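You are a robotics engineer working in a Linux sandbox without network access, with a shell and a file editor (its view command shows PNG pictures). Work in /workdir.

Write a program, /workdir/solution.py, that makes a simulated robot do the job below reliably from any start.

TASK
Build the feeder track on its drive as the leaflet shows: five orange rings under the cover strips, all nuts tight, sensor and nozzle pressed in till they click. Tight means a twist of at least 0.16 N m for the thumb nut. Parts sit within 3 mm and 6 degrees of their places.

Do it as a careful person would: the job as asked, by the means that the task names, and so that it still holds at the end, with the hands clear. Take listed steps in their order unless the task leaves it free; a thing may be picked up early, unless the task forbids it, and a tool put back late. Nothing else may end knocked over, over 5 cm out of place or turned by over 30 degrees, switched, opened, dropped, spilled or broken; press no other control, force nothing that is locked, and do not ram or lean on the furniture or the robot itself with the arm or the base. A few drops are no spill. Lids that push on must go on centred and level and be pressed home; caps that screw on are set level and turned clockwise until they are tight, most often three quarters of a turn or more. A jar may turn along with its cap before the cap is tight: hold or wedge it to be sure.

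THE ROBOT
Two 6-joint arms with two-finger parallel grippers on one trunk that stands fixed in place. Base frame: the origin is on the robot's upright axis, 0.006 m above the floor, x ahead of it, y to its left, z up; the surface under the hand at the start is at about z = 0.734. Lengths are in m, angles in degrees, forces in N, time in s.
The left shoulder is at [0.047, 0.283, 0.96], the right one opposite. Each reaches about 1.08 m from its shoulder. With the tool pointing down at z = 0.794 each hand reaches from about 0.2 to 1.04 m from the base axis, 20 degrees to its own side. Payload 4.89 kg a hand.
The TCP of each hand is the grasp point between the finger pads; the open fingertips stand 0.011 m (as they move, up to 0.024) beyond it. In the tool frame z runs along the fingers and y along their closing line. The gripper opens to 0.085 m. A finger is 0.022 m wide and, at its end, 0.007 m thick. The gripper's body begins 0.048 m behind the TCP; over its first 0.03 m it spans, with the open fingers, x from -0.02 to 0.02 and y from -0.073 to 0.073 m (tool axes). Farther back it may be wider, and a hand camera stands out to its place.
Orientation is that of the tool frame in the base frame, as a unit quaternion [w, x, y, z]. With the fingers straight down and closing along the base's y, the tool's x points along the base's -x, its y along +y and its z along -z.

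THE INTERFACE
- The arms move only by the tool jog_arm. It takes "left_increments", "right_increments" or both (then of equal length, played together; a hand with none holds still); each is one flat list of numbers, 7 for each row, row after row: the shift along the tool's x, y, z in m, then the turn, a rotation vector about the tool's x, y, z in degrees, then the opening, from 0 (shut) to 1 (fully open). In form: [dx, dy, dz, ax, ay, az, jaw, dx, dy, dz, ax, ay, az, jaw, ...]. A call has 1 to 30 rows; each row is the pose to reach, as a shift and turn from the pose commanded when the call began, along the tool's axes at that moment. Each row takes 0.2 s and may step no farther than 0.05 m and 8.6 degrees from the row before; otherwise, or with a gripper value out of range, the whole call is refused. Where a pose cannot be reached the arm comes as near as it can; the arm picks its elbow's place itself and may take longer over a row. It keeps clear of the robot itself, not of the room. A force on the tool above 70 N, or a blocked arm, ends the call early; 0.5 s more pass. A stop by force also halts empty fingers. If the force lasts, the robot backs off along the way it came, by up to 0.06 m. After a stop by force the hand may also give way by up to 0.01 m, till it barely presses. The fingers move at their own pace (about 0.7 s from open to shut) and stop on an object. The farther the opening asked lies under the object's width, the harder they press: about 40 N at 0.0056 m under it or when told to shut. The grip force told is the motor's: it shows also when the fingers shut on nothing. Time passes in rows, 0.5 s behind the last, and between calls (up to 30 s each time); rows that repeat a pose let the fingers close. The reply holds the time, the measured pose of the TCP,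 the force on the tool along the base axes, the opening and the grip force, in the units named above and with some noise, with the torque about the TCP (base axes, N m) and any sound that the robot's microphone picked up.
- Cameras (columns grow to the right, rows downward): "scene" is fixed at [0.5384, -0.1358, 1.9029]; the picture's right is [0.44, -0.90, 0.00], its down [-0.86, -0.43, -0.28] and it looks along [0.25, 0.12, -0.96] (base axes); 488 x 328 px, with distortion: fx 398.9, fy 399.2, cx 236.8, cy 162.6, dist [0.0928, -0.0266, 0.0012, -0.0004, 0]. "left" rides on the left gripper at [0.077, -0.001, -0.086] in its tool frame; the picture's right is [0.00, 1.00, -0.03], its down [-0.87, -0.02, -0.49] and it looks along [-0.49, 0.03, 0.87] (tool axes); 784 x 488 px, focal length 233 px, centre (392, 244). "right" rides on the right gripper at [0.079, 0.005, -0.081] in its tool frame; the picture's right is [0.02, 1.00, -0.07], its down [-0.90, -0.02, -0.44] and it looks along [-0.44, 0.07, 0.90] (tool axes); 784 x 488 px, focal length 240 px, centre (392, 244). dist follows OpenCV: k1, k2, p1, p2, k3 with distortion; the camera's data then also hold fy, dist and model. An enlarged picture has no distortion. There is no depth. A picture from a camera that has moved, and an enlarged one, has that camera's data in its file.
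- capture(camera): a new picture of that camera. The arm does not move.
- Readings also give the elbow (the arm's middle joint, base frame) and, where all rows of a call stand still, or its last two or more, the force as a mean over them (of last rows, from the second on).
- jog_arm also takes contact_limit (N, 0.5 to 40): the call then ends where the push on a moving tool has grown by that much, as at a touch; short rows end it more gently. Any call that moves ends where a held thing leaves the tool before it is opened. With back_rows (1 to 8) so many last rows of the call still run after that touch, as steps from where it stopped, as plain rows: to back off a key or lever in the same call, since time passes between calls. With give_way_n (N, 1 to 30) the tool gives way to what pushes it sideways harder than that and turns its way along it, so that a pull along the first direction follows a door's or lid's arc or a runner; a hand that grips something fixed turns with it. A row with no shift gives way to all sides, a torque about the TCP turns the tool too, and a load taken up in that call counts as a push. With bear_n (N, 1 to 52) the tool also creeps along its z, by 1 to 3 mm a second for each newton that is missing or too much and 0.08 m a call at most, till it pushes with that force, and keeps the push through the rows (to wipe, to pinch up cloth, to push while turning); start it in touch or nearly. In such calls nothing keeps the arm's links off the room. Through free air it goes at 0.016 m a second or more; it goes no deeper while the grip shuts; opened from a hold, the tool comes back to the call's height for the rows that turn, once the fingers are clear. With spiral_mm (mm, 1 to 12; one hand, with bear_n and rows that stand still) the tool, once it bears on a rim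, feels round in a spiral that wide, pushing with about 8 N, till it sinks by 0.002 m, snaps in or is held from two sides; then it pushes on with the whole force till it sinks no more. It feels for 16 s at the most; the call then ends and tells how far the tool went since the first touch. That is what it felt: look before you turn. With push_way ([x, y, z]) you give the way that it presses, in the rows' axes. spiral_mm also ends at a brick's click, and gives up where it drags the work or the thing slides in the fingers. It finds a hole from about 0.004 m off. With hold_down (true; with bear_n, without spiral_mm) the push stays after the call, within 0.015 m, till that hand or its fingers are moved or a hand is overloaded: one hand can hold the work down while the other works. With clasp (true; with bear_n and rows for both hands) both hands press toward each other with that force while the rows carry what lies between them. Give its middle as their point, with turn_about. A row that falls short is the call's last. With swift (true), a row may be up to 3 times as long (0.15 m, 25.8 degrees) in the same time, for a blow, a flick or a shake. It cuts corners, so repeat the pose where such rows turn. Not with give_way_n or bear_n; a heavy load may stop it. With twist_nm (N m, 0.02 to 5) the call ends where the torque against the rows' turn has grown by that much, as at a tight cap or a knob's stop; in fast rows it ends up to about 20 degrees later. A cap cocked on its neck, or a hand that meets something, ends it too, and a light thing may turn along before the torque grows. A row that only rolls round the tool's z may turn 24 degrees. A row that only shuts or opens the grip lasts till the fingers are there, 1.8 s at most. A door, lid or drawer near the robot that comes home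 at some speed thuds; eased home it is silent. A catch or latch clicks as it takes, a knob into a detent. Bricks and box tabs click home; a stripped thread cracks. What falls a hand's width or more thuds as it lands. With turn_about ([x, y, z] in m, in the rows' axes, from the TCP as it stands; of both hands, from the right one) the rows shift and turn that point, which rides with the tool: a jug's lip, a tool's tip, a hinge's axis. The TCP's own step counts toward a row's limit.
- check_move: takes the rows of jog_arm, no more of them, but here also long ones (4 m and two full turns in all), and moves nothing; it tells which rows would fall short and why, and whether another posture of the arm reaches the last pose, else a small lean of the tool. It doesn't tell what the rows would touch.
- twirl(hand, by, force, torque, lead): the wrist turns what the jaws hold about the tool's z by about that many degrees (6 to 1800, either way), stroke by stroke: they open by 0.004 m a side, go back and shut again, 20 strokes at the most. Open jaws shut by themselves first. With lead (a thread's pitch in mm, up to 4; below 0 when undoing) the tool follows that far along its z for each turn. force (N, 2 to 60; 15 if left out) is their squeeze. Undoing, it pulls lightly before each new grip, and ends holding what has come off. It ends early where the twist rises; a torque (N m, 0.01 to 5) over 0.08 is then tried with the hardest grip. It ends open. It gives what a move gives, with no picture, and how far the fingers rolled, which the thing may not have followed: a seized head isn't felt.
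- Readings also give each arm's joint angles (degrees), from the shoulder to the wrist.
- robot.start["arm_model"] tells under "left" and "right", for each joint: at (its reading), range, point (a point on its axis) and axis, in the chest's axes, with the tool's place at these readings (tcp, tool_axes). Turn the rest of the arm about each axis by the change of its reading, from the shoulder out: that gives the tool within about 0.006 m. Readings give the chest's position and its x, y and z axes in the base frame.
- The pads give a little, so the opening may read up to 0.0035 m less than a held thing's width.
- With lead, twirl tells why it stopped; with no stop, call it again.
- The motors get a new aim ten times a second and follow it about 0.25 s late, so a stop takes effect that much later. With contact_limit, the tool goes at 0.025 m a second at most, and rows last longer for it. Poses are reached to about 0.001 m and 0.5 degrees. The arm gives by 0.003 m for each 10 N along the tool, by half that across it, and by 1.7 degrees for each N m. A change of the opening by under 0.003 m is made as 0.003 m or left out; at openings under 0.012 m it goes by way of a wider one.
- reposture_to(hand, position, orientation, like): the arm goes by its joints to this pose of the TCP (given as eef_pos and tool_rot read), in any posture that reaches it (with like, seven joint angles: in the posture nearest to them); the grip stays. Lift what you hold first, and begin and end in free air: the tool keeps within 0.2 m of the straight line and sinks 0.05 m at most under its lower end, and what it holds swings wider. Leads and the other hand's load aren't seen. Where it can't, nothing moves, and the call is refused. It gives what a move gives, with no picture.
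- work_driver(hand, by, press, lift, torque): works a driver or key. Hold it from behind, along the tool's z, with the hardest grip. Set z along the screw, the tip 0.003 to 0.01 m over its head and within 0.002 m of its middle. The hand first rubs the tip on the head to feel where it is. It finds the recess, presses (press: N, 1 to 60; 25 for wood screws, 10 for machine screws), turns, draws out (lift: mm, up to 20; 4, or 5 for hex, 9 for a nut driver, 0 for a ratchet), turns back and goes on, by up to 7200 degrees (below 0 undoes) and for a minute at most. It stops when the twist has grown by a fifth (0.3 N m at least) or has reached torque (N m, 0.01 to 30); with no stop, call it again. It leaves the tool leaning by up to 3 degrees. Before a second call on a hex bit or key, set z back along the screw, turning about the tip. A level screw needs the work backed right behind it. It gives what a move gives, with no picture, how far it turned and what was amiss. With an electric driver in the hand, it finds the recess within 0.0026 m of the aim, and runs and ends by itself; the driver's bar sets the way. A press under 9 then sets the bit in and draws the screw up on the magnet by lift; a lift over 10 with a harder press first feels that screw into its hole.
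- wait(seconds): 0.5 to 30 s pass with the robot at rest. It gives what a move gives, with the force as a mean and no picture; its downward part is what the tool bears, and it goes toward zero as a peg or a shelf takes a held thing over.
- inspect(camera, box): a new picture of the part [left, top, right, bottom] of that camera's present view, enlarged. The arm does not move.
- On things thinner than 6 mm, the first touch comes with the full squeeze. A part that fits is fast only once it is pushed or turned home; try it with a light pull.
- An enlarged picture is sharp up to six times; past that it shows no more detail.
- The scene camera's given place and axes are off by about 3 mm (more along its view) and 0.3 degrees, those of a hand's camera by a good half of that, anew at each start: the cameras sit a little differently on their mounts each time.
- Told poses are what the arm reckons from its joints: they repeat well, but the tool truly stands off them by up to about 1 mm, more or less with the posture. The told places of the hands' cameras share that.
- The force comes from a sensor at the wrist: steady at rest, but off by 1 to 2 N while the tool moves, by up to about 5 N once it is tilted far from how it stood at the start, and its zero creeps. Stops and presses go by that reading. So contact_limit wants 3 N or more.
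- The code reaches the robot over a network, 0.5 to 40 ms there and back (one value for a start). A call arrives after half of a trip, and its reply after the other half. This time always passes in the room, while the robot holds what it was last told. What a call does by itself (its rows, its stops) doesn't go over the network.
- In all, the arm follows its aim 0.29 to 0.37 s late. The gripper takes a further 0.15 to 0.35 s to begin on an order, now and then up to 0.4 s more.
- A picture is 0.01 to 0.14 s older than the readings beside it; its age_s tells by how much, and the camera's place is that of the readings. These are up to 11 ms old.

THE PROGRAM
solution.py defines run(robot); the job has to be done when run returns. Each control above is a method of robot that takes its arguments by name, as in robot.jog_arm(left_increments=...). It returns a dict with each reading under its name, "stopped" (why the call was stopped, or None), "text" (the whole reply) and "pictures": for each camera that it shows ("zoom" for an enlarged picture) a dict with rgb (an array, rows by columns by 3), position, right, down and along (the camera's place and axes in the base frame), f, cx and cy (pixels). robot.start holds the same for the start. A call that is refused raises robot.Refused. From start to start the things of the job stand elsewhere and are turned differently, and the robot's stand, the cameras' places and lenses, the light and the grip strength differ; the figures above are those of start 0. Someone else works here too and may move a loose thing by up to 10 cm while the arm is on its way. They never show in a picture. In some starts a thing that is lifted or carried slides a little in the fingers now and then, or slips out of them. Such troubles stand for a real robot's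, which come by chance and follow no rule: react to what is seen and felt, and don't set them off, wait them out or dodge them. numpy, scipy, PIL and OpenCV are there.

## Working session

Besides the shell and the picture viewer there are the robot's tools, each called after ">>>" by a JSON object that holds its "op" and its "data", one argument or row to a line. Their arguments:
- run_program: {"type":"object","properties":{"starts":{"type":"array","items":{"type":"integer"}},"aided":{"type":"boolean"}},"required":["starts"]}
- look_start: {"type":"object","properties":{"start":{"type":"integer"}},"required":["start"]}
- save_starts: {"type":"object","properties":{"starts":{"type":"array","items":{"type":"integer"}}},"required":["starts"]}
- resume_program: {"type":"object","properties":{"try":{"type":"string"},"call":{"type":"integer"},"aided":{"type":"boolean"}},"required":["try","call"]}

Start 0 reads:
time: 0.0
left_eef_pos: [0.6087, 0.233, 1.0989]
left_tool_rot: [0.0, 0.0, 1.0, 0.0]
left_contact_force: [0.0, 0.0, 0.0]
left_moment: [0.0, 0.0, 0.0]
left_grip_width: 0.0851
left_finger_force: 0.0
left_joint angles: [5.5, 10.0, 0.0, 85.6, 95.6, 90.0, 5.5]
left_elbow: [0.132, 0.406, 1.3788]
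right_eef_pos: [0.68, -0.3081, 1.0682]
right_tool_rot: [0.0, 0.0, 1.0, 0.0]
right_contact_force: [0.0, 0.0, 0.0]
right_moment: [0.0, 0.0, 0.0]
right_grip_width: 0.0851
right_finger_force: 0.1
right_joint angles: [-2.1, 17.5, 0.0, 80.7, 98.1, 90.0, -2.0]
right_elbow: [0.1879, -0.418, 1.365]
chest position: [0.0001, 0.0, 0.9601]
chest axes: [[1.0, 0.0, 0.0], [0.0, 1.0, 0.0], [0.0, 0.0, 1.0]]
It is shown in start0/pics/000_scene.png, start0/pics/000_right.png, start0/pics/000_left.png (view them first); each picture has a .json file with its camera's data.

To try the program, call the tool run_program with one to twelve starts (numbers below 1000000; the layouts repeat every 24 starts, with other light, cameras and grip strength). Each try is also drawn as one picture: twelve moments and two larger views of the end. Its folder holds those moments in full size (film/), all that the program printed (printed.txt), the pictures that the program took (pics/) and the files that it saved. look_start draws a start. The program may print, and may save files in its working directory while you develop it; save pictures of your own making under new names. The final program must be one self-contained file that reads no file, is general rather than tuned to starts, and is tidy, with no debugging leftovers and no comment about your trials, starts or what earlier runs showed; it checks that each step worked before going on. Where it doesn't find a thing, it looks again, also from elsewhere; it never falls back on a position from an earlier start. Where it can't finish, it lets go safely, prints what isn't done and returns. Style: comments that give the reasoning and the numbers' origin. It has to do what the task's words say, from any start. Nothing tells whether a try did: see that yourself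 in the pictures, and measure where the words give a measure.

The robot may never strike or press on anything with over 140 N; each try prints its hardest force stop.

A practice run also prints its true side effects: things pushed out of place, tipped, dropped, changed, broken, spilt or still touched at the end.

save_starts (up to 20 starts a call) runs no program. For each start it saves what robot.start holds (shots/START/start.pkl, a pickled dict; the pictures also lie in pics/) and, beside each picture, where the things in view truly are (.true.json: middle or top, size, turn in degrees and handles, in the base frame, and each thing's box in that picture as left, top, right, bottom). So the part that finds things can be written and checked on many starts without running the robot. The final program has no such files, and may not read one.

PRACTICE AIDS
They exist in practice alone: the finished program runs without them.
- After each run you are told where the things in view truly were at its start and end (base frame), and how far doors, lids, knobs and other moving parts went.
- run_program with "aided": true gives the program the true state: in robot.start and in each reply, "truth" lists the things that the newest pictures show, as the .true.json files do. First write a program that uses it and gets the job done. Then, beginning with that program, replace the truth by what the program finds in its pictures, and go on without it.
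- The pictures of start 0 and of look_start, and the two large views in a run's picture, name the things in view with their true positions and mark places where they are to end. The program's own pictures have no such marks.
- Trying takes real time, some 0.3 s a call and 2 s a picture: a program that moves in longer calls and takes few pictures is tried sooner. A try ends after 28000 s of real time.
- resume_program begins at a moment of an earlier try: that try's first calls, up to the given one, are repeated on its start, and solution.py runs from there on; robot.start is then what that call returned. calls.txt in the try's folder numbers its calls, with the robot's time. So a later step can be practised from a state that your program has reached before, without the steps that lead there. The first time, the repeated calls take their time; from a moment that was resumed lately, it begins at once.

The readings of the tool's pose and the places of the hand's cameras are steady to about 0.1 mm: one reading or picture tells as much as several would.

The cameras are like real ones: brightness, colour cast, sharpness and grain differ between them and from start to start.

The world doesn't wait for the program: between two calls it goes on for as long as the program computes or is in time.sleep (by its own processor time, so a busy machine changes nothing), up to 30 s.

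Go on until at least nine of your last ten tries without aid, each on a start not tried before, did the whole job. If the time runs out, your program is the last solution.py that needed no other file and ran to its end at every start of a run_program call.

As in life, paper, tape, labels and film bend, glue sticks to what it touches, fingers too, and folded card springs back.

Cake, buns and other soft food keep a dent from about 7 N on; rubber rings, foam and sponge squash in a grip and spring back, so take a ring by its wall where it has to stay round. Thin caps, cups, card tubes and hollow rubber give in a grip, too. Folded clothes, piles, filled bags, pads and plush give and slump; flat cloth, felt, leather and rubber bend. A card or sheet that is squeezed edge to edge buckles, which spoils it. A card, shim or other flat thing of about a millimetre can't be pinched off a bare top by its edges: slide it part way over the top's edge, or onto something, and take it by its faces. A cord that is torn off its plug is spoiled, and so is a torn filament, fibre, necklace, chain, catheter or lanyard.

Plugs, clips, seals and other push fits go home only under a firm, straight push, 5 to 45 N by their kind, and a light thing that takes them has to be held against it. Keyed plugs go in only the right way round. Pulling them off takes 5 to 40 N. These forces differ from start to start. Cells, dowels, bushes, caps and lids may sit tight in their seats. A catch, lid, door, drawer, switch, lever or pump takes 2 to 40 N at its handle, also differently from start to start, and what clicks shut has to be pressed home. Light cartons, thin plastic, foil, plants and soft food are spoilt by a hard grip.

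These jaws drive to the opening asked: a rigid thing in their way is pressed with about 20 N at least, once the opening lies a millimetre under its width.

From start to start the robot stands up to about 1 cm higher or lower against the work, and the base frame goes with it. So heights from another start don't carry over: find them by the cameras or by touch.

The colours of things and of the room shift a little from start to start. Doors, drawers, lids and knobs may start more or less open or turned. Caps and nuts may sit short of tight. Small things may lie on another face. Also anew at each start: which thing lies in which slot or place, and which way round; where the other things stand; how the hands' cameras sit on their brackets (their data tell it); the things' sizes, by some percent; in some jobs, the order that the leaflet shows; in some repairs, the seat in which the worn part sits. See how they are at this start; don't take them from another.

```bash
cd /workdir; ls -laR . | head -50; cat start0/pics/*.json; nproc; free -g
```

```text
.:
total 16
drwxr-xr-x  4 agent agent 4096 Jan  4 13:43 .
drwxr-xr-x 22 root  root  4096 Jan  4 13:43 ..
drwxr-xr-x  2 agent agent 4096 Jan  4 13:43 pics
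drwxr-xr-x  3 agent agent 4096 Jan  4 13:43 start0

./pics:
total 8
drwxr-xr-x 2 agent agent 4096 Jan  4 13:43 .
drwxr-xr-x 4 agent agent 4096 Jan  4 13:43 ..

./start0:
total 12
drwxr-xr-x 3 agent agent 4096 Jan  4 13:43 .
drwxr-xr-x 4 agent agent 4096 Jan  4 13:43 ..
drwxr-xr-x 2 agent agent 4096 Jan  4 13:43 pics

./start0/pics:
total 1344
drwxr-xr-x 2 agent agent   4096 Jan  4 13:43 .
drwxr-xr-x 3 agent agent   4096 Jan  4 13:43 ..
-rw-r--r-- 1 agent agent    198 Jan  1  1970 000_left.json
-rw-r--r-- 1 agent agent 542668 Jan  1  1970 000_left.png
-rw-r--r-- 1 agent agent    196 Jan  1  1970 000_right.json
-rw-r--r-- 1 agent agent 531061 Jan  1  1970 000_right.png
-rw-r--r-- 1 agent agent    277 Jan  1  1970 000_scene.json
-rw-r--r-- 1 agent agent 275125 Jan  1  1970 000_scene.png
{"position": [0.5308, 0.2322, 1.1842], "right": [0.0009, 0.9995, 0.0328], "down": [0.8727, -0.0169, 0.4879], "along": [0.4882, 0.0282, -0.8723], "f": 232.8, "cx": 392.0, "cy": 244.0, "age_s": 0.087}{"position": [0.5999, -0.3031, 1.1485], "right": [-0.0163, 0.9974, 0.0694], "down": [0.8993, -0.0157, 0.437], "along": [0.437, 0.0695, -0.8968], "f": 239.6, "cx": 392.0, "cy": 244.0, "age_s": 0.1}{"position": [0.5384, -0.1358, 1.9029], "right": [0.4433, -0.8964, 0.0], "down": [-0.8603, -0.4254, -0.281], "along": [0.2518, 0.1245, -0.9597], "f": 398.9, "cx": 236.8, "cy": 162.6, "fy": 399.2, "dist": [0.0928, -0.0266, 0.0012, -0.0004, 0], "model": "radial", "age_s": 0.076}2
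               total        used        free      shared  buff/cache   available
Mem:               3           0           3           0           0           3
Swap:              0           0           0
```

View /workdir/start0/pics/000_scene.png

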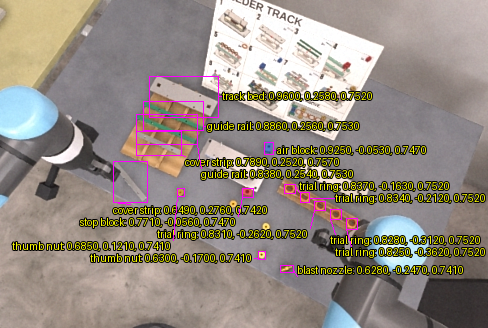

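View /workdir/start0/pics/000_right.png

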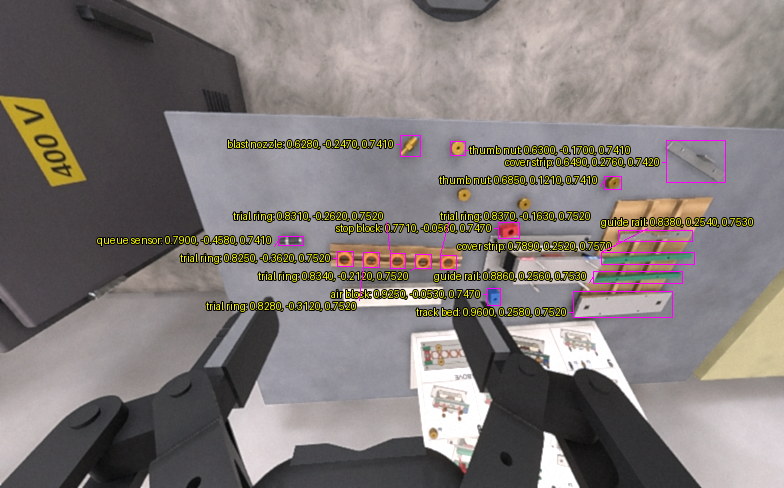

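View /workdir/start0/pics/000_left.png

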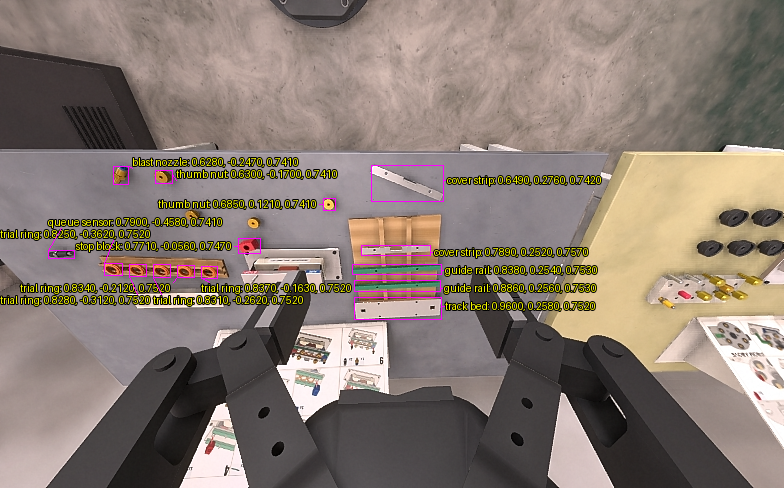

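>>> {"op": "save_starts", "data": {
  "starts": [0,1,2,3,4,5,6,7,8,9,10,11]
}}

```text
shots/0: start.pkl, pics/000_scene.true.json, pics/000_right.true.json, pics/000_left.true.json
shots/1: start.pkl, pics/000_scene.true.json, pics/000_right.true.json, pics/000_left.true.json
shots/2: start.pkl, pics/000_scene.true.json, pics/000_right.true.json, pics/000_left.true.json
shots/3: start.pkl, pics/000_scene.true.json, pics/000_right.true.json, pics/000_left.true.json
shots/4: start.pkl, pics/000_scene.true.json, pics/000_right.true.json, pics/000_left.true.json
shots/5: start.pkl, pics/000_scene.true.json, pics/000_right.true.json, pics/000_left.true.json
shots/6: start.pkl, pics/000_scene.true.json, pics/000_right.true.json, pics/000_left.true.json
shots/7: start.pkl, pics/000_scene.true.json, pics/000_right.true.json, pics/000_left.true.json
shots/8: start.pkl, pics/000_scene.true.json, pics/000_right.true.json, pics/000_left.true.json
shots/9: start.pkl, pics/000_scene.true.json, pics/000_right.true.json, pics/000_left.true.json
shots/10: start.pkl, pics/000_scene.true.json, pics/000_right.true.json, pics/000_left.true.json
shots/11: start.pkl, pics/000_scene.true.json, pics/000_right.true.json, pics/000_left.true.json
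```

```bash
cd /workdir; ls -R shots | head -30; cat shots/0/pics/*scene.true.json; python3 -c "
import pickle
d=pickle.load(open('shots/0/start.pkl','rb'))
for k,v in d.items():
    if k=='pictures':
        for c,p in v.items(): print(c,{a:(b if a!='rgb' else b.shape) for a,b in p.items()})
    else: print(k,v)
"; python3 -c "import cv2,scipy,numpy;print(cv2.__version__,scipy.__version__,numpy.__version__)"; pip list 2>/dev/null
```

```text
shots:
0
1
10
11
2
3
4
5
6
7
8
9

shots/0:
pics
start.pkl

shots/0/pics:
000_left.json
000_left.png
000_left.true.json
000_right.json
000_right.png
000_right.true.json
000_scene.json
000_scene.png
000_scene.true.json

shots/1:
{"time_s": 0.0, "things": [{"name": "track bed", "centre": [0.96, 0.258, 0.752], "size": [0.213, 0.055, 0.007], "yaw": -88.0, "tilt": 0, "foot_top_z": [0.748, 0.756], "box": [149, 76, 218, 117]}, {"name": "guide rail", "centre": [0.886, 0.256, 0.753], "size": [0.2, 0.012, 0.008], "yaw": -88.0, "tilt": 0, "foot_top_z": [0.748, 0.757], "box": [143, 101, 203, 130]}, {"name": "cover strip", "centre": [0.789, 0.252, 0.757], "size": [0.148, 0.016, 0.017], "yaw": -88.0, "tilt": 0, "foot_top_z": [0.748, 0.765], "box": [136, 131, 181, 155]}, {"name": "guide rail", "centre": [0.838, 0.254, 0.753], "size": [0.2, 0.012, 0.008], "yaw": -88.0, "tilt": 0, "foot_top_z": [0.748, 0.757], "box": [136, 114, 197, 144]}, {"name": "cover strip", "centre": [0.649, 0.276, 0.742], "size": [0.148, 0.016, 0.017], "yaw": -113.0, "tilt": 0, "foot_top_z": [0.734, 0.75], "box": [113, 161, 147, 202]}, {"name": "stop block", "centre": [0.771, -0.056, 0.747], "size": [0.019, 0.03, 0.028], "yaw": 13.0, "tilt": 0, "foot_top_z": [0.734, 0.761], "box": [242, 188, 253, 197]}, {"name": "air block", "centre": [0.925, -0.053, 0.747], "size": [0.019,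 0.03, 0.028], "yaw": 100.0, "tilt": 0, "foot_top_z": [0.734, 0.761], "box": [264, 142, 273, 154]}, {"name": "trial ring", "centre": [0.837, -0.163, 0.752], "size": [0.03, 0.029, 0.006], "yaw": -94.0, "tilt": 0, "foot_top_z": [0.748, 0.755], "box": [284, 184, 295, 193]}, {"name": "trial ring", "centre": [0.834, -0.212, 0.752], "size": [0.03, 0.029, 0.006], "yaw": -94.0, "tilt": 0, "foot_top_z": [0.748, 0.755], "box": [300, 192, 309, 202]}, {"name": "trial ring", "centre": [0.831, -0.262, 0.752], "size": [0.03, 0.029, 0.006], "yaw": -94.0, "tilt": 0, "foot_top_z": [0.748, 0.755], "box": [314, 201, 325, 210]}, {"name": "trial ring", "centre": [0.828, -0.312, 0.752], "size": [0.03, 0.029, 0.006], "yaw": -94.0, "tilt": 0, "foot_top_z": [0.748, 0.755], "box": [330, 209, 341, 219]}, {"name": "trial ring", "centre": [0.825, -0.362, 0.752], "size": [0.03, 0.029, 0.006], "yaw": -94.0, "tilt": 0, "foot_top_z": [0.748, 0.755], "box": [346, 218, 357, 229]}, {"name": "queue sensor", "centre": [0.79, -0.458, 0.741], "size": [0.018, 0.015, 0.04], "yaw": -179.0, "tilt": 94, "foot_top_z": [0.732, 0.75]}, {"name": "blast nozzle", "centre": [0.628, -0.247, 0.741], "size": [0.017, 0.014, 0.036], "yaw": -134.0, "tilt": 93, "foot_top_z": [0.733, 0.749], "box": [280, 265, 293, 272]}, {"name": "thumb nut", "centre": [0.685, 0.121, 0.741], "size": [0.02, 0.02, 0.016], "yaw": -43.0, "tilt": 0, "foot_top_z": [0.734, 0.749], "box": [177, 188, 184, 196]}, {"name": "thumb nut", "centre": [0.63, -0.17, 0.741], "size": [0.02, 0.02, 0.016], "yaw": 157.0, "tilt": 0, "foot_top_z": [0.734, 0.749], "box": [258, 251, 265, 259]}]}stopped None
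text time: 0.0
left_eef_pos: [0.6087, 0.233, 1.0989]
left_tool_rot: [0.0, 0.0, 1.0, 0.0]
left_contact_force: [0.0, 0.0, 0.0]
left_moment: [0.0, 0.0, 0.0]
left_grip_width: 0.0851
left_finger_force: 0.0
left_joint angles: [5.5, 10.0, 0.0, 85.6, 95.6, 90.0, 5.5]
left_elbow: [0.132, 0.406, 1.3788]
right_eef_pos: [0.68, -0.3081, 1.0682]
right_tool_rot: [0.0, 0.0, 1.0, 0.0]
right_contact_force: [0.0, 0.0, 0.0]
right_moment: [0.0, 0.0, 0.0]
right_grip_width: 0.0851
right_finger_force: 0.1
right_joint angles: [-2.1, 17.5, 0.0, 80.7, 98.1, 90.0, -2.0]
right_elbow: [0.1879, -0.418, 1.365]
chest position: [0.0001, 0.0, 0.9601]
chest axes: [[1.0, 0.0, 0.0], [0.0, 1.0, 0.0], [0.0, 0.0, 1.0]]
time 0.0
left_eef_pos [0.6087, 0.233, 1.0989]
left_tool_rot [0.0, 0.0, 1.0, 0.0]
left_contact_force [0.0, 0.0, 0.0]
left_moment [0.0, 0.0, 0.0]
left_grip_width 0.0851
left_finger_force 0.0
left_joint angles [5.5, 10.0, 0.0, 85.6, 95.6, 90.0, 5.5]
left_elbow [0.132, 0.406, 1.3788]
right_eef_pos [0.68, -0.3081, 1.0682]
right_tool_rot [0.0, 0.0, 1.0, 0.0]
right_contact_force [0.0, 0.0, 0.0]
right_moment [0.0, 0.0, 0.0]
right_grip_width 0.0851
right_finger_force 0.1
right_joint angles [-2.1, 17.5, 0.0, 80.7, 98.1, 90.0, -2.0]
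right_elbow [0.1879, -0.418, 1.365]
chest position [0.0001, 0.0, 0.9601]
chest axes [[1.0, 0.0, 0.0], [0.0, 1.0, 0.0], [0.0, 0.0, 1.0]]
scene {'position': array([ 0.5384, -0.1358,  1.9029]), 'right': array([ 0.4433, -0.8964,  0.    ]), 'down': array([-0.8603, -0.4254, -0.281 ]), 'along': array([ 0.2518,  0.1245, -0.9597]), 'f': 398.9, 'cx': 236.8, 'cy': 162.6, 'fy': 399.2, 'dist': array([ 0.0928, -0.0266,  0.0012, -0.0004,  0.    ]), 'model': 'radial', 'age_s': 0.076, 'rgb': (328, 488, 3)}
right {'position': array([ 0.5999, -0.3031,  1.1485]), 'right': array([-0.0163,  0.9974,  0.0694]), 'down': array([ 0.8993, -0.0157,  0.437 ]), 'along': array([ 0.437 ,  0.0695, -0.8968]), 'f': 239.6, 'cx': 392.0, 'cy': 244.0, 'age_s': 0.1, 'rgb': (488, 784, 3)}
left {'position': array([0.5308, 0.2322, 1.1842]), 'right': array([9.000e-04, 9.995e-01, 3.280e-02]), 'down': array([ 0.8727, -0.0169,  0.4879]), 'along': array([ 0.4882,  0.0282, -0.8723]), 'f': 232.8, 'cx': 392.0, 'cy': 244.0, 'age_s': 0.087, 'rgb': (488, 784, 3)}
arm_model {'left': {'at': [5.47, 9.95, 0.0, 85.57, 95.55, 90.0, 5.5], 'range': [[-170.0, 170.0], [-95.0, 112.0], [0.0, 0.0], [2.0, 164.0], [-66.0, 273.0], [-170.0, 170.0], [-175.0, 175.0]], 'point': [[0.06, 0.42, 0.0], [0.0468, 0.2826, 0.0], [0.0468, 0.2826, 0.0], [0.1325, 0.406, 0.4186], [0.5209, 0.3688, 0.3808], [0.5088, 0.2424, 0.3808], [0.6083, 0.2329, 0.2809]], 'axis': [[0.0, 0.0, -1.0], [0.0954, 0.9954, 0.0], [0.0, 0.0, 0.0], [0.0954, 0.9954, 0.0], [-0.0954, -0.9954, 0.0], [0.9954, -0.0954, 0.0004], [-0.0004, 0.0, 1.0]], 'slides': [False, False, False, False, False, False, False], 'tcp': [0.6084, 0.2329, 0.1388], 'tool_axes': [[-1.0, -0.0006, -0.0004], [-0.0006, 1.0, 0.0], [0.0004, 0.0, -1.0]]}, 'right': {'at': [-2.06, 17.45, 0.0, 80.65, 98.12, 89.98, -2.04],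 'range': [[-170.0, 170.0], [-95.0, 112.0], [0.0, 0.0], [2.0, 164.0], [-66.0, 273.0], [-170.0, 170.0], [-175.0, 175.0]], 'point': [[0.06, -0.42, 0.0], [0.065, -0.2821, 0.0], [0.065, -0.2821, 0.0], [0.1876, -0.4176, 0.4054], [0.5755, -0.4315, 0.3502], [0.58, -0.3046, 0.3502], [0.68, -0.3081, 0.2502]], 'axis': [[0.0, 0.0, 1.0], [0.0359, 0.9994, 0.0], [0.0, 0.0, 0.0], [0.0359, 0.9994, 0.0], [-0.0359, -0.9994, 0.0], [-0.9994, 0.0359, -0.0002], [0.0002, 0.0004, -1.0]], 'slides': [False, False, False, False, False, False, False], 'tcp': [0.68, -0.3081, 0.1081], 'tool_axes': [[-1.0, 0.0002, -0.0002], [0.0002, 1.0, 0.0004], [0.0002, 0.0004, -1.0]]}}
4.12.0 1.16.1 2.3.5
```

```bash
cd /workdir; python3 -c "
import json,glob,pickle
import numpy as np
from PIL import Image
for s in range(12):
    seen={}
    for c in ['scene','left','right']:
        for t in json.load(open(f'shots/{s}/pics/000_{c}.true.json'))['things']:
            seen[(t['name'],tuple(t['centre']))]=t
    d=pickle.load(open(f'shots/{s}/start.pkl','rb'))
    print('---',s,d['left_eef_pos'],d['right_eef_pos'],d['pictures']['scene']['position'])
    for k in sorted(seen):
        t=seen[k]; print('  ',t['name'],t['centre'],t['size'],t['yaw'],t['tilt'],t['foot_top_z'], {a:b for a,b in t.items() if a not in ('name','centre','size','yaw','tilt','foot_top_z','box')} or '')
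ims=[np.array(Image.open(f'shots/{s}/pics/000_scene.png').convert('RGB')) for s in range(12)]
Image.fromarray(np.vstack([np.hstack(ims[i*3:i*3+3]) for i in range(4)])).save('/tmp/a.png')
" | head -130
```

```text
--- 0 [0.6087, 0.233, 1.0989] [0.68, -0.3081, 1.0682] [ 0.5384 -0.1358  1.9029]
   air block [0.925, -0.053, 0.747] [0.019, 0.03, 0.028] 100.0 0 [0.734, 0.761] 
   blast nozzle [0.628, -0.247, 0.741] [0.017, 0.014, 0.036] -134.0 93 [0.733, 0.749] 
   cover strip [0.649, 0.276, 0.742] [0.148, 0.016, 0.017] -113.0 0 [0.734, 0.75] 
   cover strip [0.789, 0.252, 0.757] [0.148, 0.016, 0.017] -88.0 0 [0.748, 0.765] 
   guide rail [0.838, 0.254, 0.753] [0.2, 0.012, 0.008] -88.0 0 [0.748, 0.757] 
   guide rail [0.886, 0.256, 0.753] [0.2, 0.012, 0.008] -88.0 0 [0.748, 0.757] 
   queue sensor [0.79, -0.458, 0.741] [0.018, 0.015, 0.04] -179.0 94 [0.732, 0.75] 
   stop block [0.771, -0.056, 0.747] [0.019, 0.03, 0.028] 13.0 0 [0.734, 0.761] 
   thumb nut [0.63, -0.17, 0.741] [0.02, 0.02, 0.016] 157.0 0 [0.734, 0.749] 
   thumb nut [0.685, 0.121, 0.741] [0.02, 0.02, 0.016] -43.0 0 [0.734, 0.749] 
   track bed [0.96, 0.258, 0.752] [0.213, 0.055, 0.007] -88.0 0 [0.748, 0.756] 
   trial ring [0.825, -0.362, 0.752] [0.03, 0.029, 0.006] -94.0 0 [0.748, 0.755] 
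   trial ring [0.828, -0.312, 0.752] [0.03, 0.029, 0.006] -94.0 0 [0.748, 0.755] 
   trial ring [0.831, -0.262, 0.752] [0.03, 0.029, 0.006] -94.0 0 [0.748, 0.755] 
   trial ring [0.834, -0.212, 0.752] [0.03, 0.029, 0.006] -94.0 0 [0.748, 0.755] 
   trial ring [0.837, -0.163, 0.752] [0.03, 0.029, 0.006] -94.0 0 [0.748, 0.755] 
--- 1 [0.5394, 0.1531, 1.0162] [0.5816, -0.326, 1.0684] [0.5033 0.6365 1.5602]
   air block [0.821, -0.383, 0.749] [0.019, 0.031, 0.029] 35.0 0 [0.734, 0.763] 
   blast nozzle [0.67, -0.211, 0.742] [0.017, 0.015, 0.038] 96.0 93 [0.733, 0.751] 
   cover strip [0.6, 0.273, 0.745] [0.155, 0.016, 0.017] -120.0 8 [0.731, 0.76] 
   cover strip [0.68, 0.066, 0.743] [0.155, 0.016, 0.017] -163.0 0 [0.734, 0.752] 
   guide rail [0.744, 0.223, 0.754] [0.209, 0.012, 0.009] -77.0 0 [0.749, 0.758] 
   guide rail [0.815, 0.231, 0.754] [0.209, 0.012, 0.009] -103.0 0 [0.749, 0.758] 
   queue sensor [0.946, -0.061, 0.742] [0.018, 0.016, 0.042] -48.0 94 [0.733, 0.751] 
   stop block [0.709, -0.266, 0.749] [0.019, 0.031, 0.029] 140.0 0 [0.734, 0.763] 
   thumb nut [0.916, -0.153, 0.742] [0.021, 0.021, 0.016] -147.0 0 [0.734, 0.751] 
   thumb nut [0.966, -0.335, 0.742] [0.021, 0.021, 0.016] 32.0 0 [0.734, 0.751] 
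   track bed [0.888, 0.224, 0.753] [0.223, 0.057, 0.008] -106.0 0 [0.749, 0.757] 
   trial ring [0.766, -0.436, 0.752] [0.032, 0.03, 0.007] -78.0 0 [0.749, 0.755] 
   trial ring [0.771, -0.39, 0.752] [0.032, 0.03, 0.007] 78.0 0 [0.749, 0.755] 
   trial ring [0.777, -0.344, 0.752] [0.032, 0.03, 0.007] -92.0 0 [0.749, 0.755] 
   trial ring [0.784, -0.293, 0.752] [0.032, 0.03, 0.007] 71.0 0 [0.749, 0.755] 
   trial ring [0.785, -0.245, 0.752] [0.032, 0.03, 0.007] 88.0 0 [0.749, 0.755] 
--- 2 [0.5377, 0.159, 1.0877] [0.4988, -0.2563, 1.0705] [ 0.429  -0.6155  1.6362]
   air block [1.015, -0.341, 0.747] [0.021, 0.034, 0.032] -143.0 0 [0.731, 0.763] 
   blast nozzle [0.899, -0.4, 0.74] [0.019, 0.017, 0.042] 164.0 93 [0.73, 0.749] 
   cover strip [0.621, 0.361, 0.751] [0.171, 0.018, 0.019] 124.0 7 [0.732, 0.771] 
   cover strip [0.655, 0.037, 0.741] [0.171, 0.018, 0.019] 103.0 0 [0.731, 0.75] 
   guide rail [0.709, 0.315, 0.75] [0.231, 0.014, 0.01] 95.0 0 [0.745, 0.755] 
   guide rail [0.751, 0.3, 0.75] [0.231, 0.014, 0.01] 91.0 0 [0.745, 0.755] 
   queue sensor [0.761, -0.466, 0.74] [0.02, 0.018, 0.046] 176.0 94 [0.729, 0.75] 
   stop block [0.756, -0.168, 0.747] [0.021, 0.034, 0.032] -75.0 0 [0.731, 0.763] 
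   thumb nut [0.71, -0.457, 0.74] [0.024, 0.024, 0.018] -52.0 0 [0.731, 0.749] 
   thumb nut [0.981, -0.094, 0.74] [0.024, 0.024, 0.018] -158.0 0 [0.731, 0.749] 
   track bed [0.814, 0.281, 0.75] [0.246, 0.063, 0.009] 95.0 0 [0.745, 0.754] 
   trial ring [0.793, -0.252, 0.749] [0.035, 0.033, 0.007] -75.0 0 [0.745, 0.753] 
   trial ring [0.806, -0.299, 0.749] [0.035, 0.033, 0.007] 105.0 0 [0.745, 0.753] 
   trial ring [0.818, -0.345, 0.749] [0.035, 0.033, 0.007] 105.0 0 [0.745, 0.753] 
   trial ring [0.839, -0.388, 0.749] [0.035, 0.033, 0.007] 118.0 0 [0.745, 0.753] 
   trial ring [0.844, -0.438, 0.749] [0.035, 0.033, 0.007] 105.0 0 [0.745, 0.753] 
--- 3 [0.5543, 0.0842, 1.0742] [0.5161, -0.3861, 1.0553] [0.7388 0.481  1.6343]
   air block [0.962, -0.269, 0.761] [0.019, 0.031, 0.029] -16.0 0 [0.746, 0.775] 
   blast nozzle [0.758, -0.358, 0.754] [0.017, 0.015, 0.038] 118.0 93 [0.746, 0.763] 
   cover strip [0.762, -0.154, 0.755] [0.154, 0.016, 0.017] 116.0 0 [0.747, 0.764] 
   cover strip [0.925, -0.169, 0.755] [0.154, 0.016, 0.017] 84.0 0 [0.747, 0.764] 
   guide rail [0.875, 0.085, 0.766] [0.208, 0.012, 0.009] -96.0 0 [0.761, 0.77] 
   guide rail [0.921, 0.08, 0.766] [0.208, 0.012, 0.009] -96.0 0 [0.761, 0.77] 
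   queue sensor [0.636, -0.364, 0.754] [0.018, 0.016, 0.041] 171.0 94 [0.745, 0.764] 
   stop block [0.729, -0.648, 0.761] [0.019, 0.031, 0.029] 123.0 0 [0.746, 0.775] 
   thumb nut [0.666, -0.317, 0.755] [0.021, 0.021, 0.016] 99.0 0 [0.746, 0.763] 
   thumb nut [1.01, -0.243, 0.755] [0.021, 0.021, 0.016] -54.0 0 [0.746, 0.763] 
   track bed [0.992, 0.073, 0.765] [0.221, 0.057, 0.008] -96.0 0 [0.761, 0.769] 
   trial ring [0.794, -0.529, 0.763] [0.031, 0.03, 0.007] -102.0 0 [0.76, 0.766] 
   trial ring [0.804, -0.484, 0.763] [0.031, 0.03, 0.007] -102.0 0 [0.76, 0.766] 
   trial ring [0.813, -0.439, 0.763] [0.031, 0.03, 0.007] -102.0 0 [0.76, 0.766] 
   trial ring [0.823, -0.393, 0.763] [0.031, 0.03, 0.007] -102.0 0 [0.76, 0.766] 
   trial ring [0.833, -0.348, 0.763] [0.031, 0.03, 0.007] -102.0 0 [0.76, 0.766] 
--- 4 [0.5319, 0.1768, 1.1179] [0.5865, -0.3453, 1.0288] [0.4103 0.844  1.4984]
   air block [0.932, -0.107, 0.753] [0.021, 0.034, 0.032] 124.0 0 [0.737, 0.769] 
   blast nozzle [0.597, -0.365, 0.745] [0.019, 0.017, 0.042] 117.0 93 [0.736, 0.755] 
   cover strip [0.68, 0.098, 0.746] [0.171, 0.018, 0.019] 81.0 0 [0.737, 0.756] 
   cover strip [0.743, 0.295, 0.754] [0.171, 0.018, 0.019] 166.0 8 [0.737, 0.772] 
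   guide rail [0.9, 0.298, 0.755] [0.23, 0.014, 0.01] 102.0 0 [0.75, 0.76] 
   guide rail [0.946, 0.292, 0.755] [0.23, 0.014, 0.01] 99.0 0 [0.75, 0.76] 
   queue sensor [0.607, -0.516, 0.745] [0.02, 0.018, 0.046] -139.0 94 [0.735, 0.756] 
   stop block [0.655, -0.369, 0.753] [0.021, 0.034, 0.032] -103.0 0 [0.737, 0.769] 
   thumb nut [0.647, -0.232, 0.746] [0.023, 0.023, 0.018] -98.0 0 [0.737, 0.755] 
   thumb nut [0.73, 0.071, 0.746] [0.023, 0.023, 0.018] -17.0 0 [0.737, 0.755] 
   track bed [1.008, 0.333, 0.754] [0.245, 0.063, 0.009] 93.0 0 [0.75, 0.759] 
   trial ring [0.763, -0.424, 0.754] [0.035, 0.033, 0.007] 91.0 0 [0.75, 0.758] 
   trial ring [0.768, -0.333, 0.754] [0.035, 0.033, 0.007] 92.0 0 [0.75, 0.758] 
   trial ring [0.772, -0.278, 0.754] [0.035, 0.033, 0.007] 92.0 0 [0.75, 0.758] 
   trial ring [0.778, -0.38, 0.754] [0.035, 0.033, 0.007] 85.0 0 [0.75, 0.758] 
   trial ring [0.782, -0.476, 0.754] [0.035, 0.033, 0.007] 82.0 0 [0.75, 0.758] 
--- 5 [0.6353, 0.3304, 1.0447] [0.6184, -0.2146, 1.06] [0.5328 0.248  1.8819]
   air block [0.857, -0.153, 0.762] [0.019, 0.03, 0.028] -19.0 0 [0.748, 0.776] 
   blast nozzle [0.696, -0.202, 0.756] [0.017, 0.015, 0.036] 3.0 93 [0.747, 0.764] 
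   cover strip [0.662, 0.277, 0.769] [0.15, 0.016, 0.017] -33.0 7 [0.754, 0.784] 
   cover strip [0.702, 0.355, 0.771] [0.15, 0.016, 0.017] -69.0 0 [0.762, 0.779] 
   guide rail [0.757, 0.362, 0.767] [0.202, 0.012, 0.008] 98.0 0 [0.762, 0.771] 
   guide rail [0.808, 0.373, 0.767] [0.202, 0.012, 0.008] -69.0 0 [0.762, 0.771] 
   queue sensor [0.988, -0.061, 0.756] [0.018, 0.015, 0.04] 57.0 94 [0.747, 0.765] 
   stop block [0.693, -0.039, 0.762] [0.019, 0.03, 0.028] 171.0 0 [0.748, 0.776] 
   thumb nut [0.842, -0.319, 0.756] [0.021, 0.021, 0.016] 50.0 0 [0.748, 0.764] 
   thumb nut [0.977, -0.271, 0.756] [0.021, 0.021, 0.016] -94.0 0 [0.748, 0.764] 
   track bed [0.874, 0.381, 0.766] [0.215, 0.055, 0.007] 107.0 0 [0.762, 0.77] 
   trial ring [0.771, -0.384, 0.765] [0.03, 0.029, 0.007] 111.0 0 [0.762, 0.768] 
   trial ring [0.771, -0.278, 0.765] [0.03, 0.029, 0.007] -95.0 0 [0.762, 0.768] 
   trial ring [0.772, -0.331, 0.765] [0.03, 0.029, 0.007] 103.0 0 [0.762, 0.768] 
   trial ring [0.773, -0.227, 0.765] [0.03, 0.029, 0.007] -70.0 0 [0.762, 0.768] 
   trial ring [0.785, -0.176, 0.765] [0.03, 0.029, 0.007] -78.0 0 [0.762, 0.768] 
--- 6 [0.507, 0.2402, 1.0637] [0.5271, -0.1914, 1.032] [0.3669 0.7921 1.4965]
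   air block [1.028, -0.31, 0.758] [0.019, 0.031, 0.029] -164.0 0 [0.744, 0.772] 
   blast nozzle [0.967, 0.102, 0.751] [0.017, 0.015, 0.038] 82.0 93 [0.743, 0.76] 
   cover strip [0.653, 0.271, 0.755] [0.154, 0.016, 0.017] 41.0 4 [0.743, 0.768] 
   cover strip [0.654, 0.478, 0.76] [0.154, 0.016, 0.017] -38.0 8 [0.743, 0.776] 
   guide rail [0.753, 0.406, 0.761] [0.208, 0.012, 0.009] -99.0 0 [0.757, 0.765] 
   guide rail [0.819, 0.381, 0.761] [0.208, 0.012, 0.009] -76.0 0 [0.757, 0.765] 
   queue sensor [0.754, -0.049, 0.751] [0.018, 0.016, 0.041] -69.0 94 [0.742, 0.761] 
   stop block [0.754, -0.121, 0.758] [0.019, 0.031, 0.029] 6.0 0 [0.744, 0.772] 
   thumb nut [0.745, 0.004, 0.752] [0.021, 0.021, 0.016] 77.0 0 [0.743, 0.76] 
   thumb nut [0.823, -0.285, 0.752] [0.021, 0.021, 0.016] 55.0 0 [0.743, 0.76] 
   track bed [0.903, 0.412, 0.76] [0.222, 0.057, 0.008] -78.0 0 [0.757, 0.764] 
   trial ring [0.901, -0.065, 0.761] [0.031, 0.03, 0.007] 107.0 0 [0.757, 0.764] 
   trial ring [0.902, -0.117, 0.761] [0.031, 0.03, 0.007] -98.0 0 [0.757, 0.764] 
   trial ring [0.906, -0.171, 0.761] [0.031, 0.03, 0.007] -105.0 0 [0.757, 0.764] 
   trial ring [0.913, -0.279, 0.761] [0.031, 0.03, 0.007] 89.0 0 [0.757, 0.764] 
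   trial ring [0.914, -0.225, 0.761] [0.031, 0.03, 0.007] 103.0 0 [0.757, 0.764] 
--- 7 [0.6162, 0.2458, 1.0196] [0.6176, -0.2699, 1.0356] [ 0.4212 -0.8378  1.9693]
   air block [0.764, -0.12, 0.754] [0.019, 0.03, 0.028] -33.0 0 [0.74, 0.768] 
   blast nozzle [0.656, -0.175, 0.747] [0.017, 0.015, 0.037] 98.0 93 [0.739, 0.755] 
   cover strip [0.75, 0.358, 0.757] [0.15, 0.016, 0.017] 112.0 7 [0.74, 0.775] 
   cover strip [0.761, 0.026, 0.748] [0.15, 0.016, 0.017] 77.0 0 [0.74, 0.757] 
   guide rail [0.812, 0.279, 0.758] [0.203, 0.012, 0.008] 73.0 0 [0.754, 0.762] 
   guide rail [0.88, 0.262, 0.758] [0.203, 0.012, 0.008] 83.0 0 [0.754, 0.762] 
   queue sensor [0.961, -0.047, 0.747] [0.018, 0.015, 0.04] 60.0 94 [0.738, 0.756] 
   stop block [0.845, -0.555, 0.754] [0.019, 0.03, 0.028] 96.0 0 [0.74, 0.768] 
   thumb nut [0.722, -0.417, 0.748] [0.021, 0.021, 0.016] 49.0 0 [0.74, 0.756] 
   thumb nut [0.779, -0.344, 0.748] [0.021, 0.021, 0.016] -26.0 0 [0.74, 0.756] Exception ignored on flushing sys.stdout:
BrokenPipeError: [Errno 32] Broken pipe
```

View /tmp/a.png

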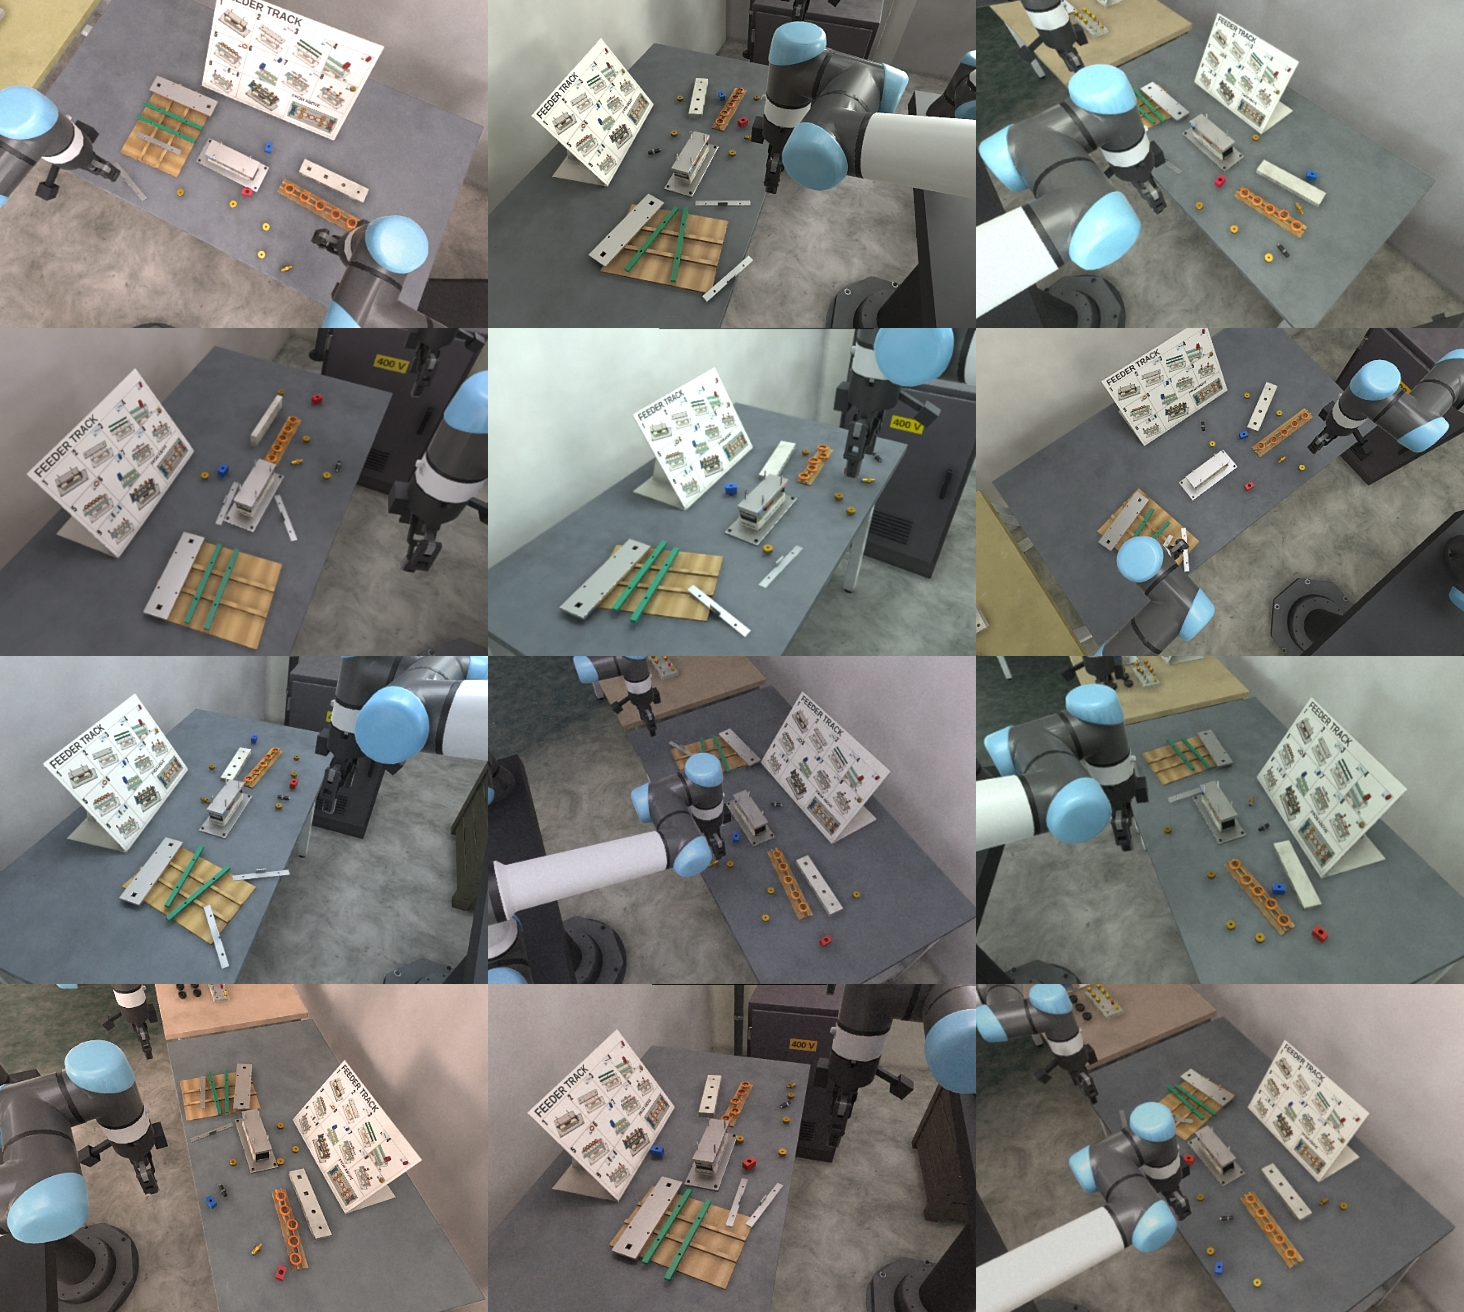

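```bash
mkdir -p /workdir/dev; cd /workdir; cat > dev/base0.py <<'EOF'
import numpy as np, cv2, pickle, json
from scipy.spatial.transform import Rotation as Rot, Slerp

def qrot(q): return Rot.from_quat([q[1],q[2],q[3],q[0]]).as_matrix()
DOWN=np.diag([-1.,1,-1])
def Rz(a): return Rot.from_euler('z',a,degrees=True).as_matrix()
def Ry(a): return Rot.from_euler('y',a,degrees=True).as_matrix()
def Rx(a): return Rot.from_euler('x',a,degrees=True).as_matrix()
class Arm:
    def __init__(s,robot,side):
        s.robot=robot; s.side=side; s.last=robot.start
        s.p=np.array(s.last[side+'_eef_pos']); s.R=qrot(s.last[side+'_tool_rot']); s.jaw=1.0
    def go(s,p=None,R=None,jaw=None,step=0.04,**kw):
        p=s.p if p is None else np.array(p,float); R=s.R if R is None else R
        if jaw is not None: s.jaw=jaw
        rv=Rot.from_matrix(s.R.T@R).as_rotvec()
        n=max(1,int(np.ceil(max(np.linalg.norm(p-s.p)/step,np.degrees(np.linalg.norm(rv))/8))))
        poses=[(s.p+(p-s.p)*i/n,s.R@Rot.from_rotvec(rv*i/n).as_matrix()) for i in range(1,n+1)]
        for k in range(0,n,30):
            rows=[]
            for pp,RR in poses[k:k+30]:
                rows+=list(s.R.T@(pp-s.p))+list(Rot.from_matrix(s.R.T@RR).as_rotvec(degrees=True))+[s.jaw]
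            r=s.robot.jog_arm(**{s.side+'_increments':[float(x) for x in rows]},**kw)
            s.p,s.R=pp,RR; s.last=r
        print(s.side,'goal',np.round(p,4),'at',r[s.side+'_eef_pos'],r[s.side+'_joint angles'],r['stopped'],list(r['pictures']))
        return r
EOF
cat dev/base0.py > solution.py; cat >> solution.py <<'EOF'
def run(robot):
    L=Arm(robot,'left'); R=Arm(robot,'right')
    print(robot.start.get('truth'))
    r=L.go([0.55,0.35,1.1])
    print(r['text']); print(r.keys())
    R.go([0.75,-0.15,1.05],Rz(170)@DOWN)
    r=robot.capture(camera='right'); print(r['text']); print(r.keys())
    R.go([0.80,-0.15,1.0],Ry(-70)@Rz(170)@DOWN)
    r=robot.capture(camera='right')
    for box in ([200,0,400,125],[380,0,580,125],[200,100,400,225],[380,100,580,225]):
        r=robot.inspect(camera='right',box=box); print(r['text']); print({k:(v if k!='rgb' else v.shape) for k,v in r['pictures']['zoom'].items()})
    r=robot.inspect(camera='scene',box=[200,0,390,145]);print({k:(v if k!='rgb' else v.shape) for k,v in r['pictures']['zoom'].items()})
EOF
```

```text
(no output)
```

>>> {"op": "run_program", "data": {
  "starts": [0],
  "aided": true
}}

```text
start 0: the program ran to its end; ended at 9 s after 10 calls; force stops 0; side effects: none; picture: runs/002_start0/film.png
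truly, at the start (base frame, m): track bed middle [0.96, 0.258, 0.752], turned -88.0 degrees; guide rail middle [0.886, 0.256, 0.753], turned -88.0 degrees; cover strip middle [0.789, 0.252, 0.757], turned -88.0 degrees; guide rail middle [0.838, 0.254, 0.753], turned -88.0 degrees; cover strip middle [0.649, 0.276, 0.742], turned -113.0 degrees; stop block middle [0.771, -0.056, 0.747], turned 13.0 degrees; air block middle [0.925, -0.053, 0.747], turned 100.0 degrees; trial ring middle [0.837, -0.163, 0.752], turned -94.0 degrees; trial ring middle [0.834, -0.212, 0.752], turned -94.0 degrees; trial ring middle [0.831, -0.262, 0.752], turned -94.0 degrees; trial ring middle [0.828, -0.312, 0.752], turned -94.0 degrees; trial ring middle [0.825, -0.362, 0.752], turned -94.0 degrees; queue sensor middle [0.79, -0.458, 0.741], turned -179.0 degrees; blast nozzle middle [0.628, -0.247, 0.741], turned -134.0 degrees; thumb nut middle [0.685, 0.121, 0.741], turned -43.0 degrees; thumb nut middle [0.63, -0.17, 0.741], turned 157.0 degrees
truly, at the end (base frame, m): track bed middle [0.96, 0.258, 0.752], turned -88.0 degrees; guide rail middle [0.886, 0.256, 0.753], turned -88.0 degrees; cover strip middle [0.789, 0.252, 0.757], turned -88.0 degrees; guide rail middle [0.838, 0.254, 0.753], turned -88.0 degrees; cover strip middle [0.649, 0.276, 0.742], turned -113.0 degrees; stop block middle [0.771, -0.056, 0.747], turned 13.0 degrees; air block middle [0.925, -0.053, 0.747], turned 100.0 degrees; trial ring middle [0.837, -0.163, 0.752], turned -94.0 degrees; trial ring middle [0.834, -0.212, 0.752], turned -94.0 degrees; trial ring middle [0.831, -0.262, 0.752], turned -94.0 degrees; trial ring middle [0.828, -0.312, 0.752], turned -94.0 degrees; trial ring middle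 [0.825, -0.362, 0.752], turned -94.0 degrees; queue sensor middle [0.79, -0.458, 0.741], turned -179.0 degrees; blast nozzle middle [0.628, -0.247, 0.741], turned -134.0 degrees; thumb nut middle [0.685, 0.121, 0.741], turned -43.0 degrees; thumb nut middle [0.63, -0.17, 0.741], turned 157.0 degrees
force: 0.1
right_joint angles: [-2.1, 17.5, 0.0, 80.6, 98.1, 90.0, -2.0]
right_elbow: [0.1879, -0.418, 1.365]
left joints allow a turn about the tool's z of: [160.0, -180.0]
chest position: [0.0001, 0.0001, 0.9601]
chest axes: [[1.0, 0.0001, 0.0], [-0.0001, 1.0, -0.0001], [0.0, 0.0001, 1.0]]
dict_keys(['stopped', 'text', 'time', 'left_eef_pos', 'left_tool_rot', 'left_contact_force', 'left_moment', 'left_grip_width', 'left_finger_force', 'left_joint angles', 'left_elbow', 'right_eef_pos', 'right_tool_rot', 'right_contact_force', 'right_moment', 'right_grip_width', 'right_finger_force', 'right_joint angles', 'right_elbow', "left joints allow a turn about the tool's z of", 'chest position', 'chest axes', 'truth', 'pictures'])
right goal [ 0.75 -0.15  1.05] at [0.7502, -0.1501, 1.0499] [11.0, 34.0, 0.0, 59.0, 93.0, 90.2, -158.9] None []
taken
dict_keys(['stopped', 'text', 'taken', 'truth', 'pictures'])
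right goal [ 0.8  -0.15  1.  ] at [0.8, -0.1496, 1.0001] [14.3, 39.8, 0.0, 99.4, 208.6, 103.2, -165.0] None []
3.90 times; it has an f, cx and cy of its own
{'position': array([ 0.7515, -0.1691,  1.1006]), 'right': array([-0.1151, -0.9853, -0.1263]), 'down': array([-0.715 ,  0.1704, -0.6779]), 'along': array([ 0.6895,  0.0122, -0.7242]), 'f': 935.3, 'cx': 751.2, 'cy': 952.6, 'age_s': 0.084, 'rgb': (488, 784, 3)}
3.90 times; it has an f, cx and cy of its own
{'position': array([ 0.7514, -0.1691,  1.1006]), 'right': array([-0.1151, -0.9853, -0.1263]), 'down': array([-0.7149,  0.1704, -0.678 ]), 'along': array([ 0.6896,  0.0122, -0.7241]), 'f': 935.3, 'cx': 48.4, 'cy': 952.6, 'age_s': 0.094, 'rgb': (488, 784, 3)}
3.90 times; it has an f, cx and cy of its own
{'position': array([ 0.7514, -0.1691,  1.1006]), 'right': array([-0.1151, -0.9853, -0.1263]), 'down': array([-0.7148,  0.1704, -0.6782]), 'along': array([ 0.6898,  0.0122, -0.7239]), 'f': 935.3, 'cx': 751.2, 'cy': 562.2, 'age_s': 0.081, 'rgb': (488, 784, 3)}
3.90 times; it has an f, cx and cy of its own
{'position': array([ 0.7514, -0.1691,  1.1006]), 'right': array([-0.1151, -0.9853, -0.1263]), 'down': array([-0.7147,  0.1704, -0.6783]), 'along': array([ 0.6899,  0.0122, -0.7238]), 'f': 935.3, 'cx': 48.4, 'cy': 562.2, 'age_s': 0.091, 'rgb': (488, 784, 3)}
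{'position': array([ 0.5384, -0.1358,  1.9029]), 'right': array([ 0.4433, -0.8964,  0.    ]), 'down': array([-0.8603, -0.4254, -0.281 ]), 'along': array([ 0.2518,  0.1245, -0.9597]), 'f': 914.4, 'cx': 112.6, 'cy': 367.3, 'age_s': 0.096, 'rgb': (327, 488, 3)}
```

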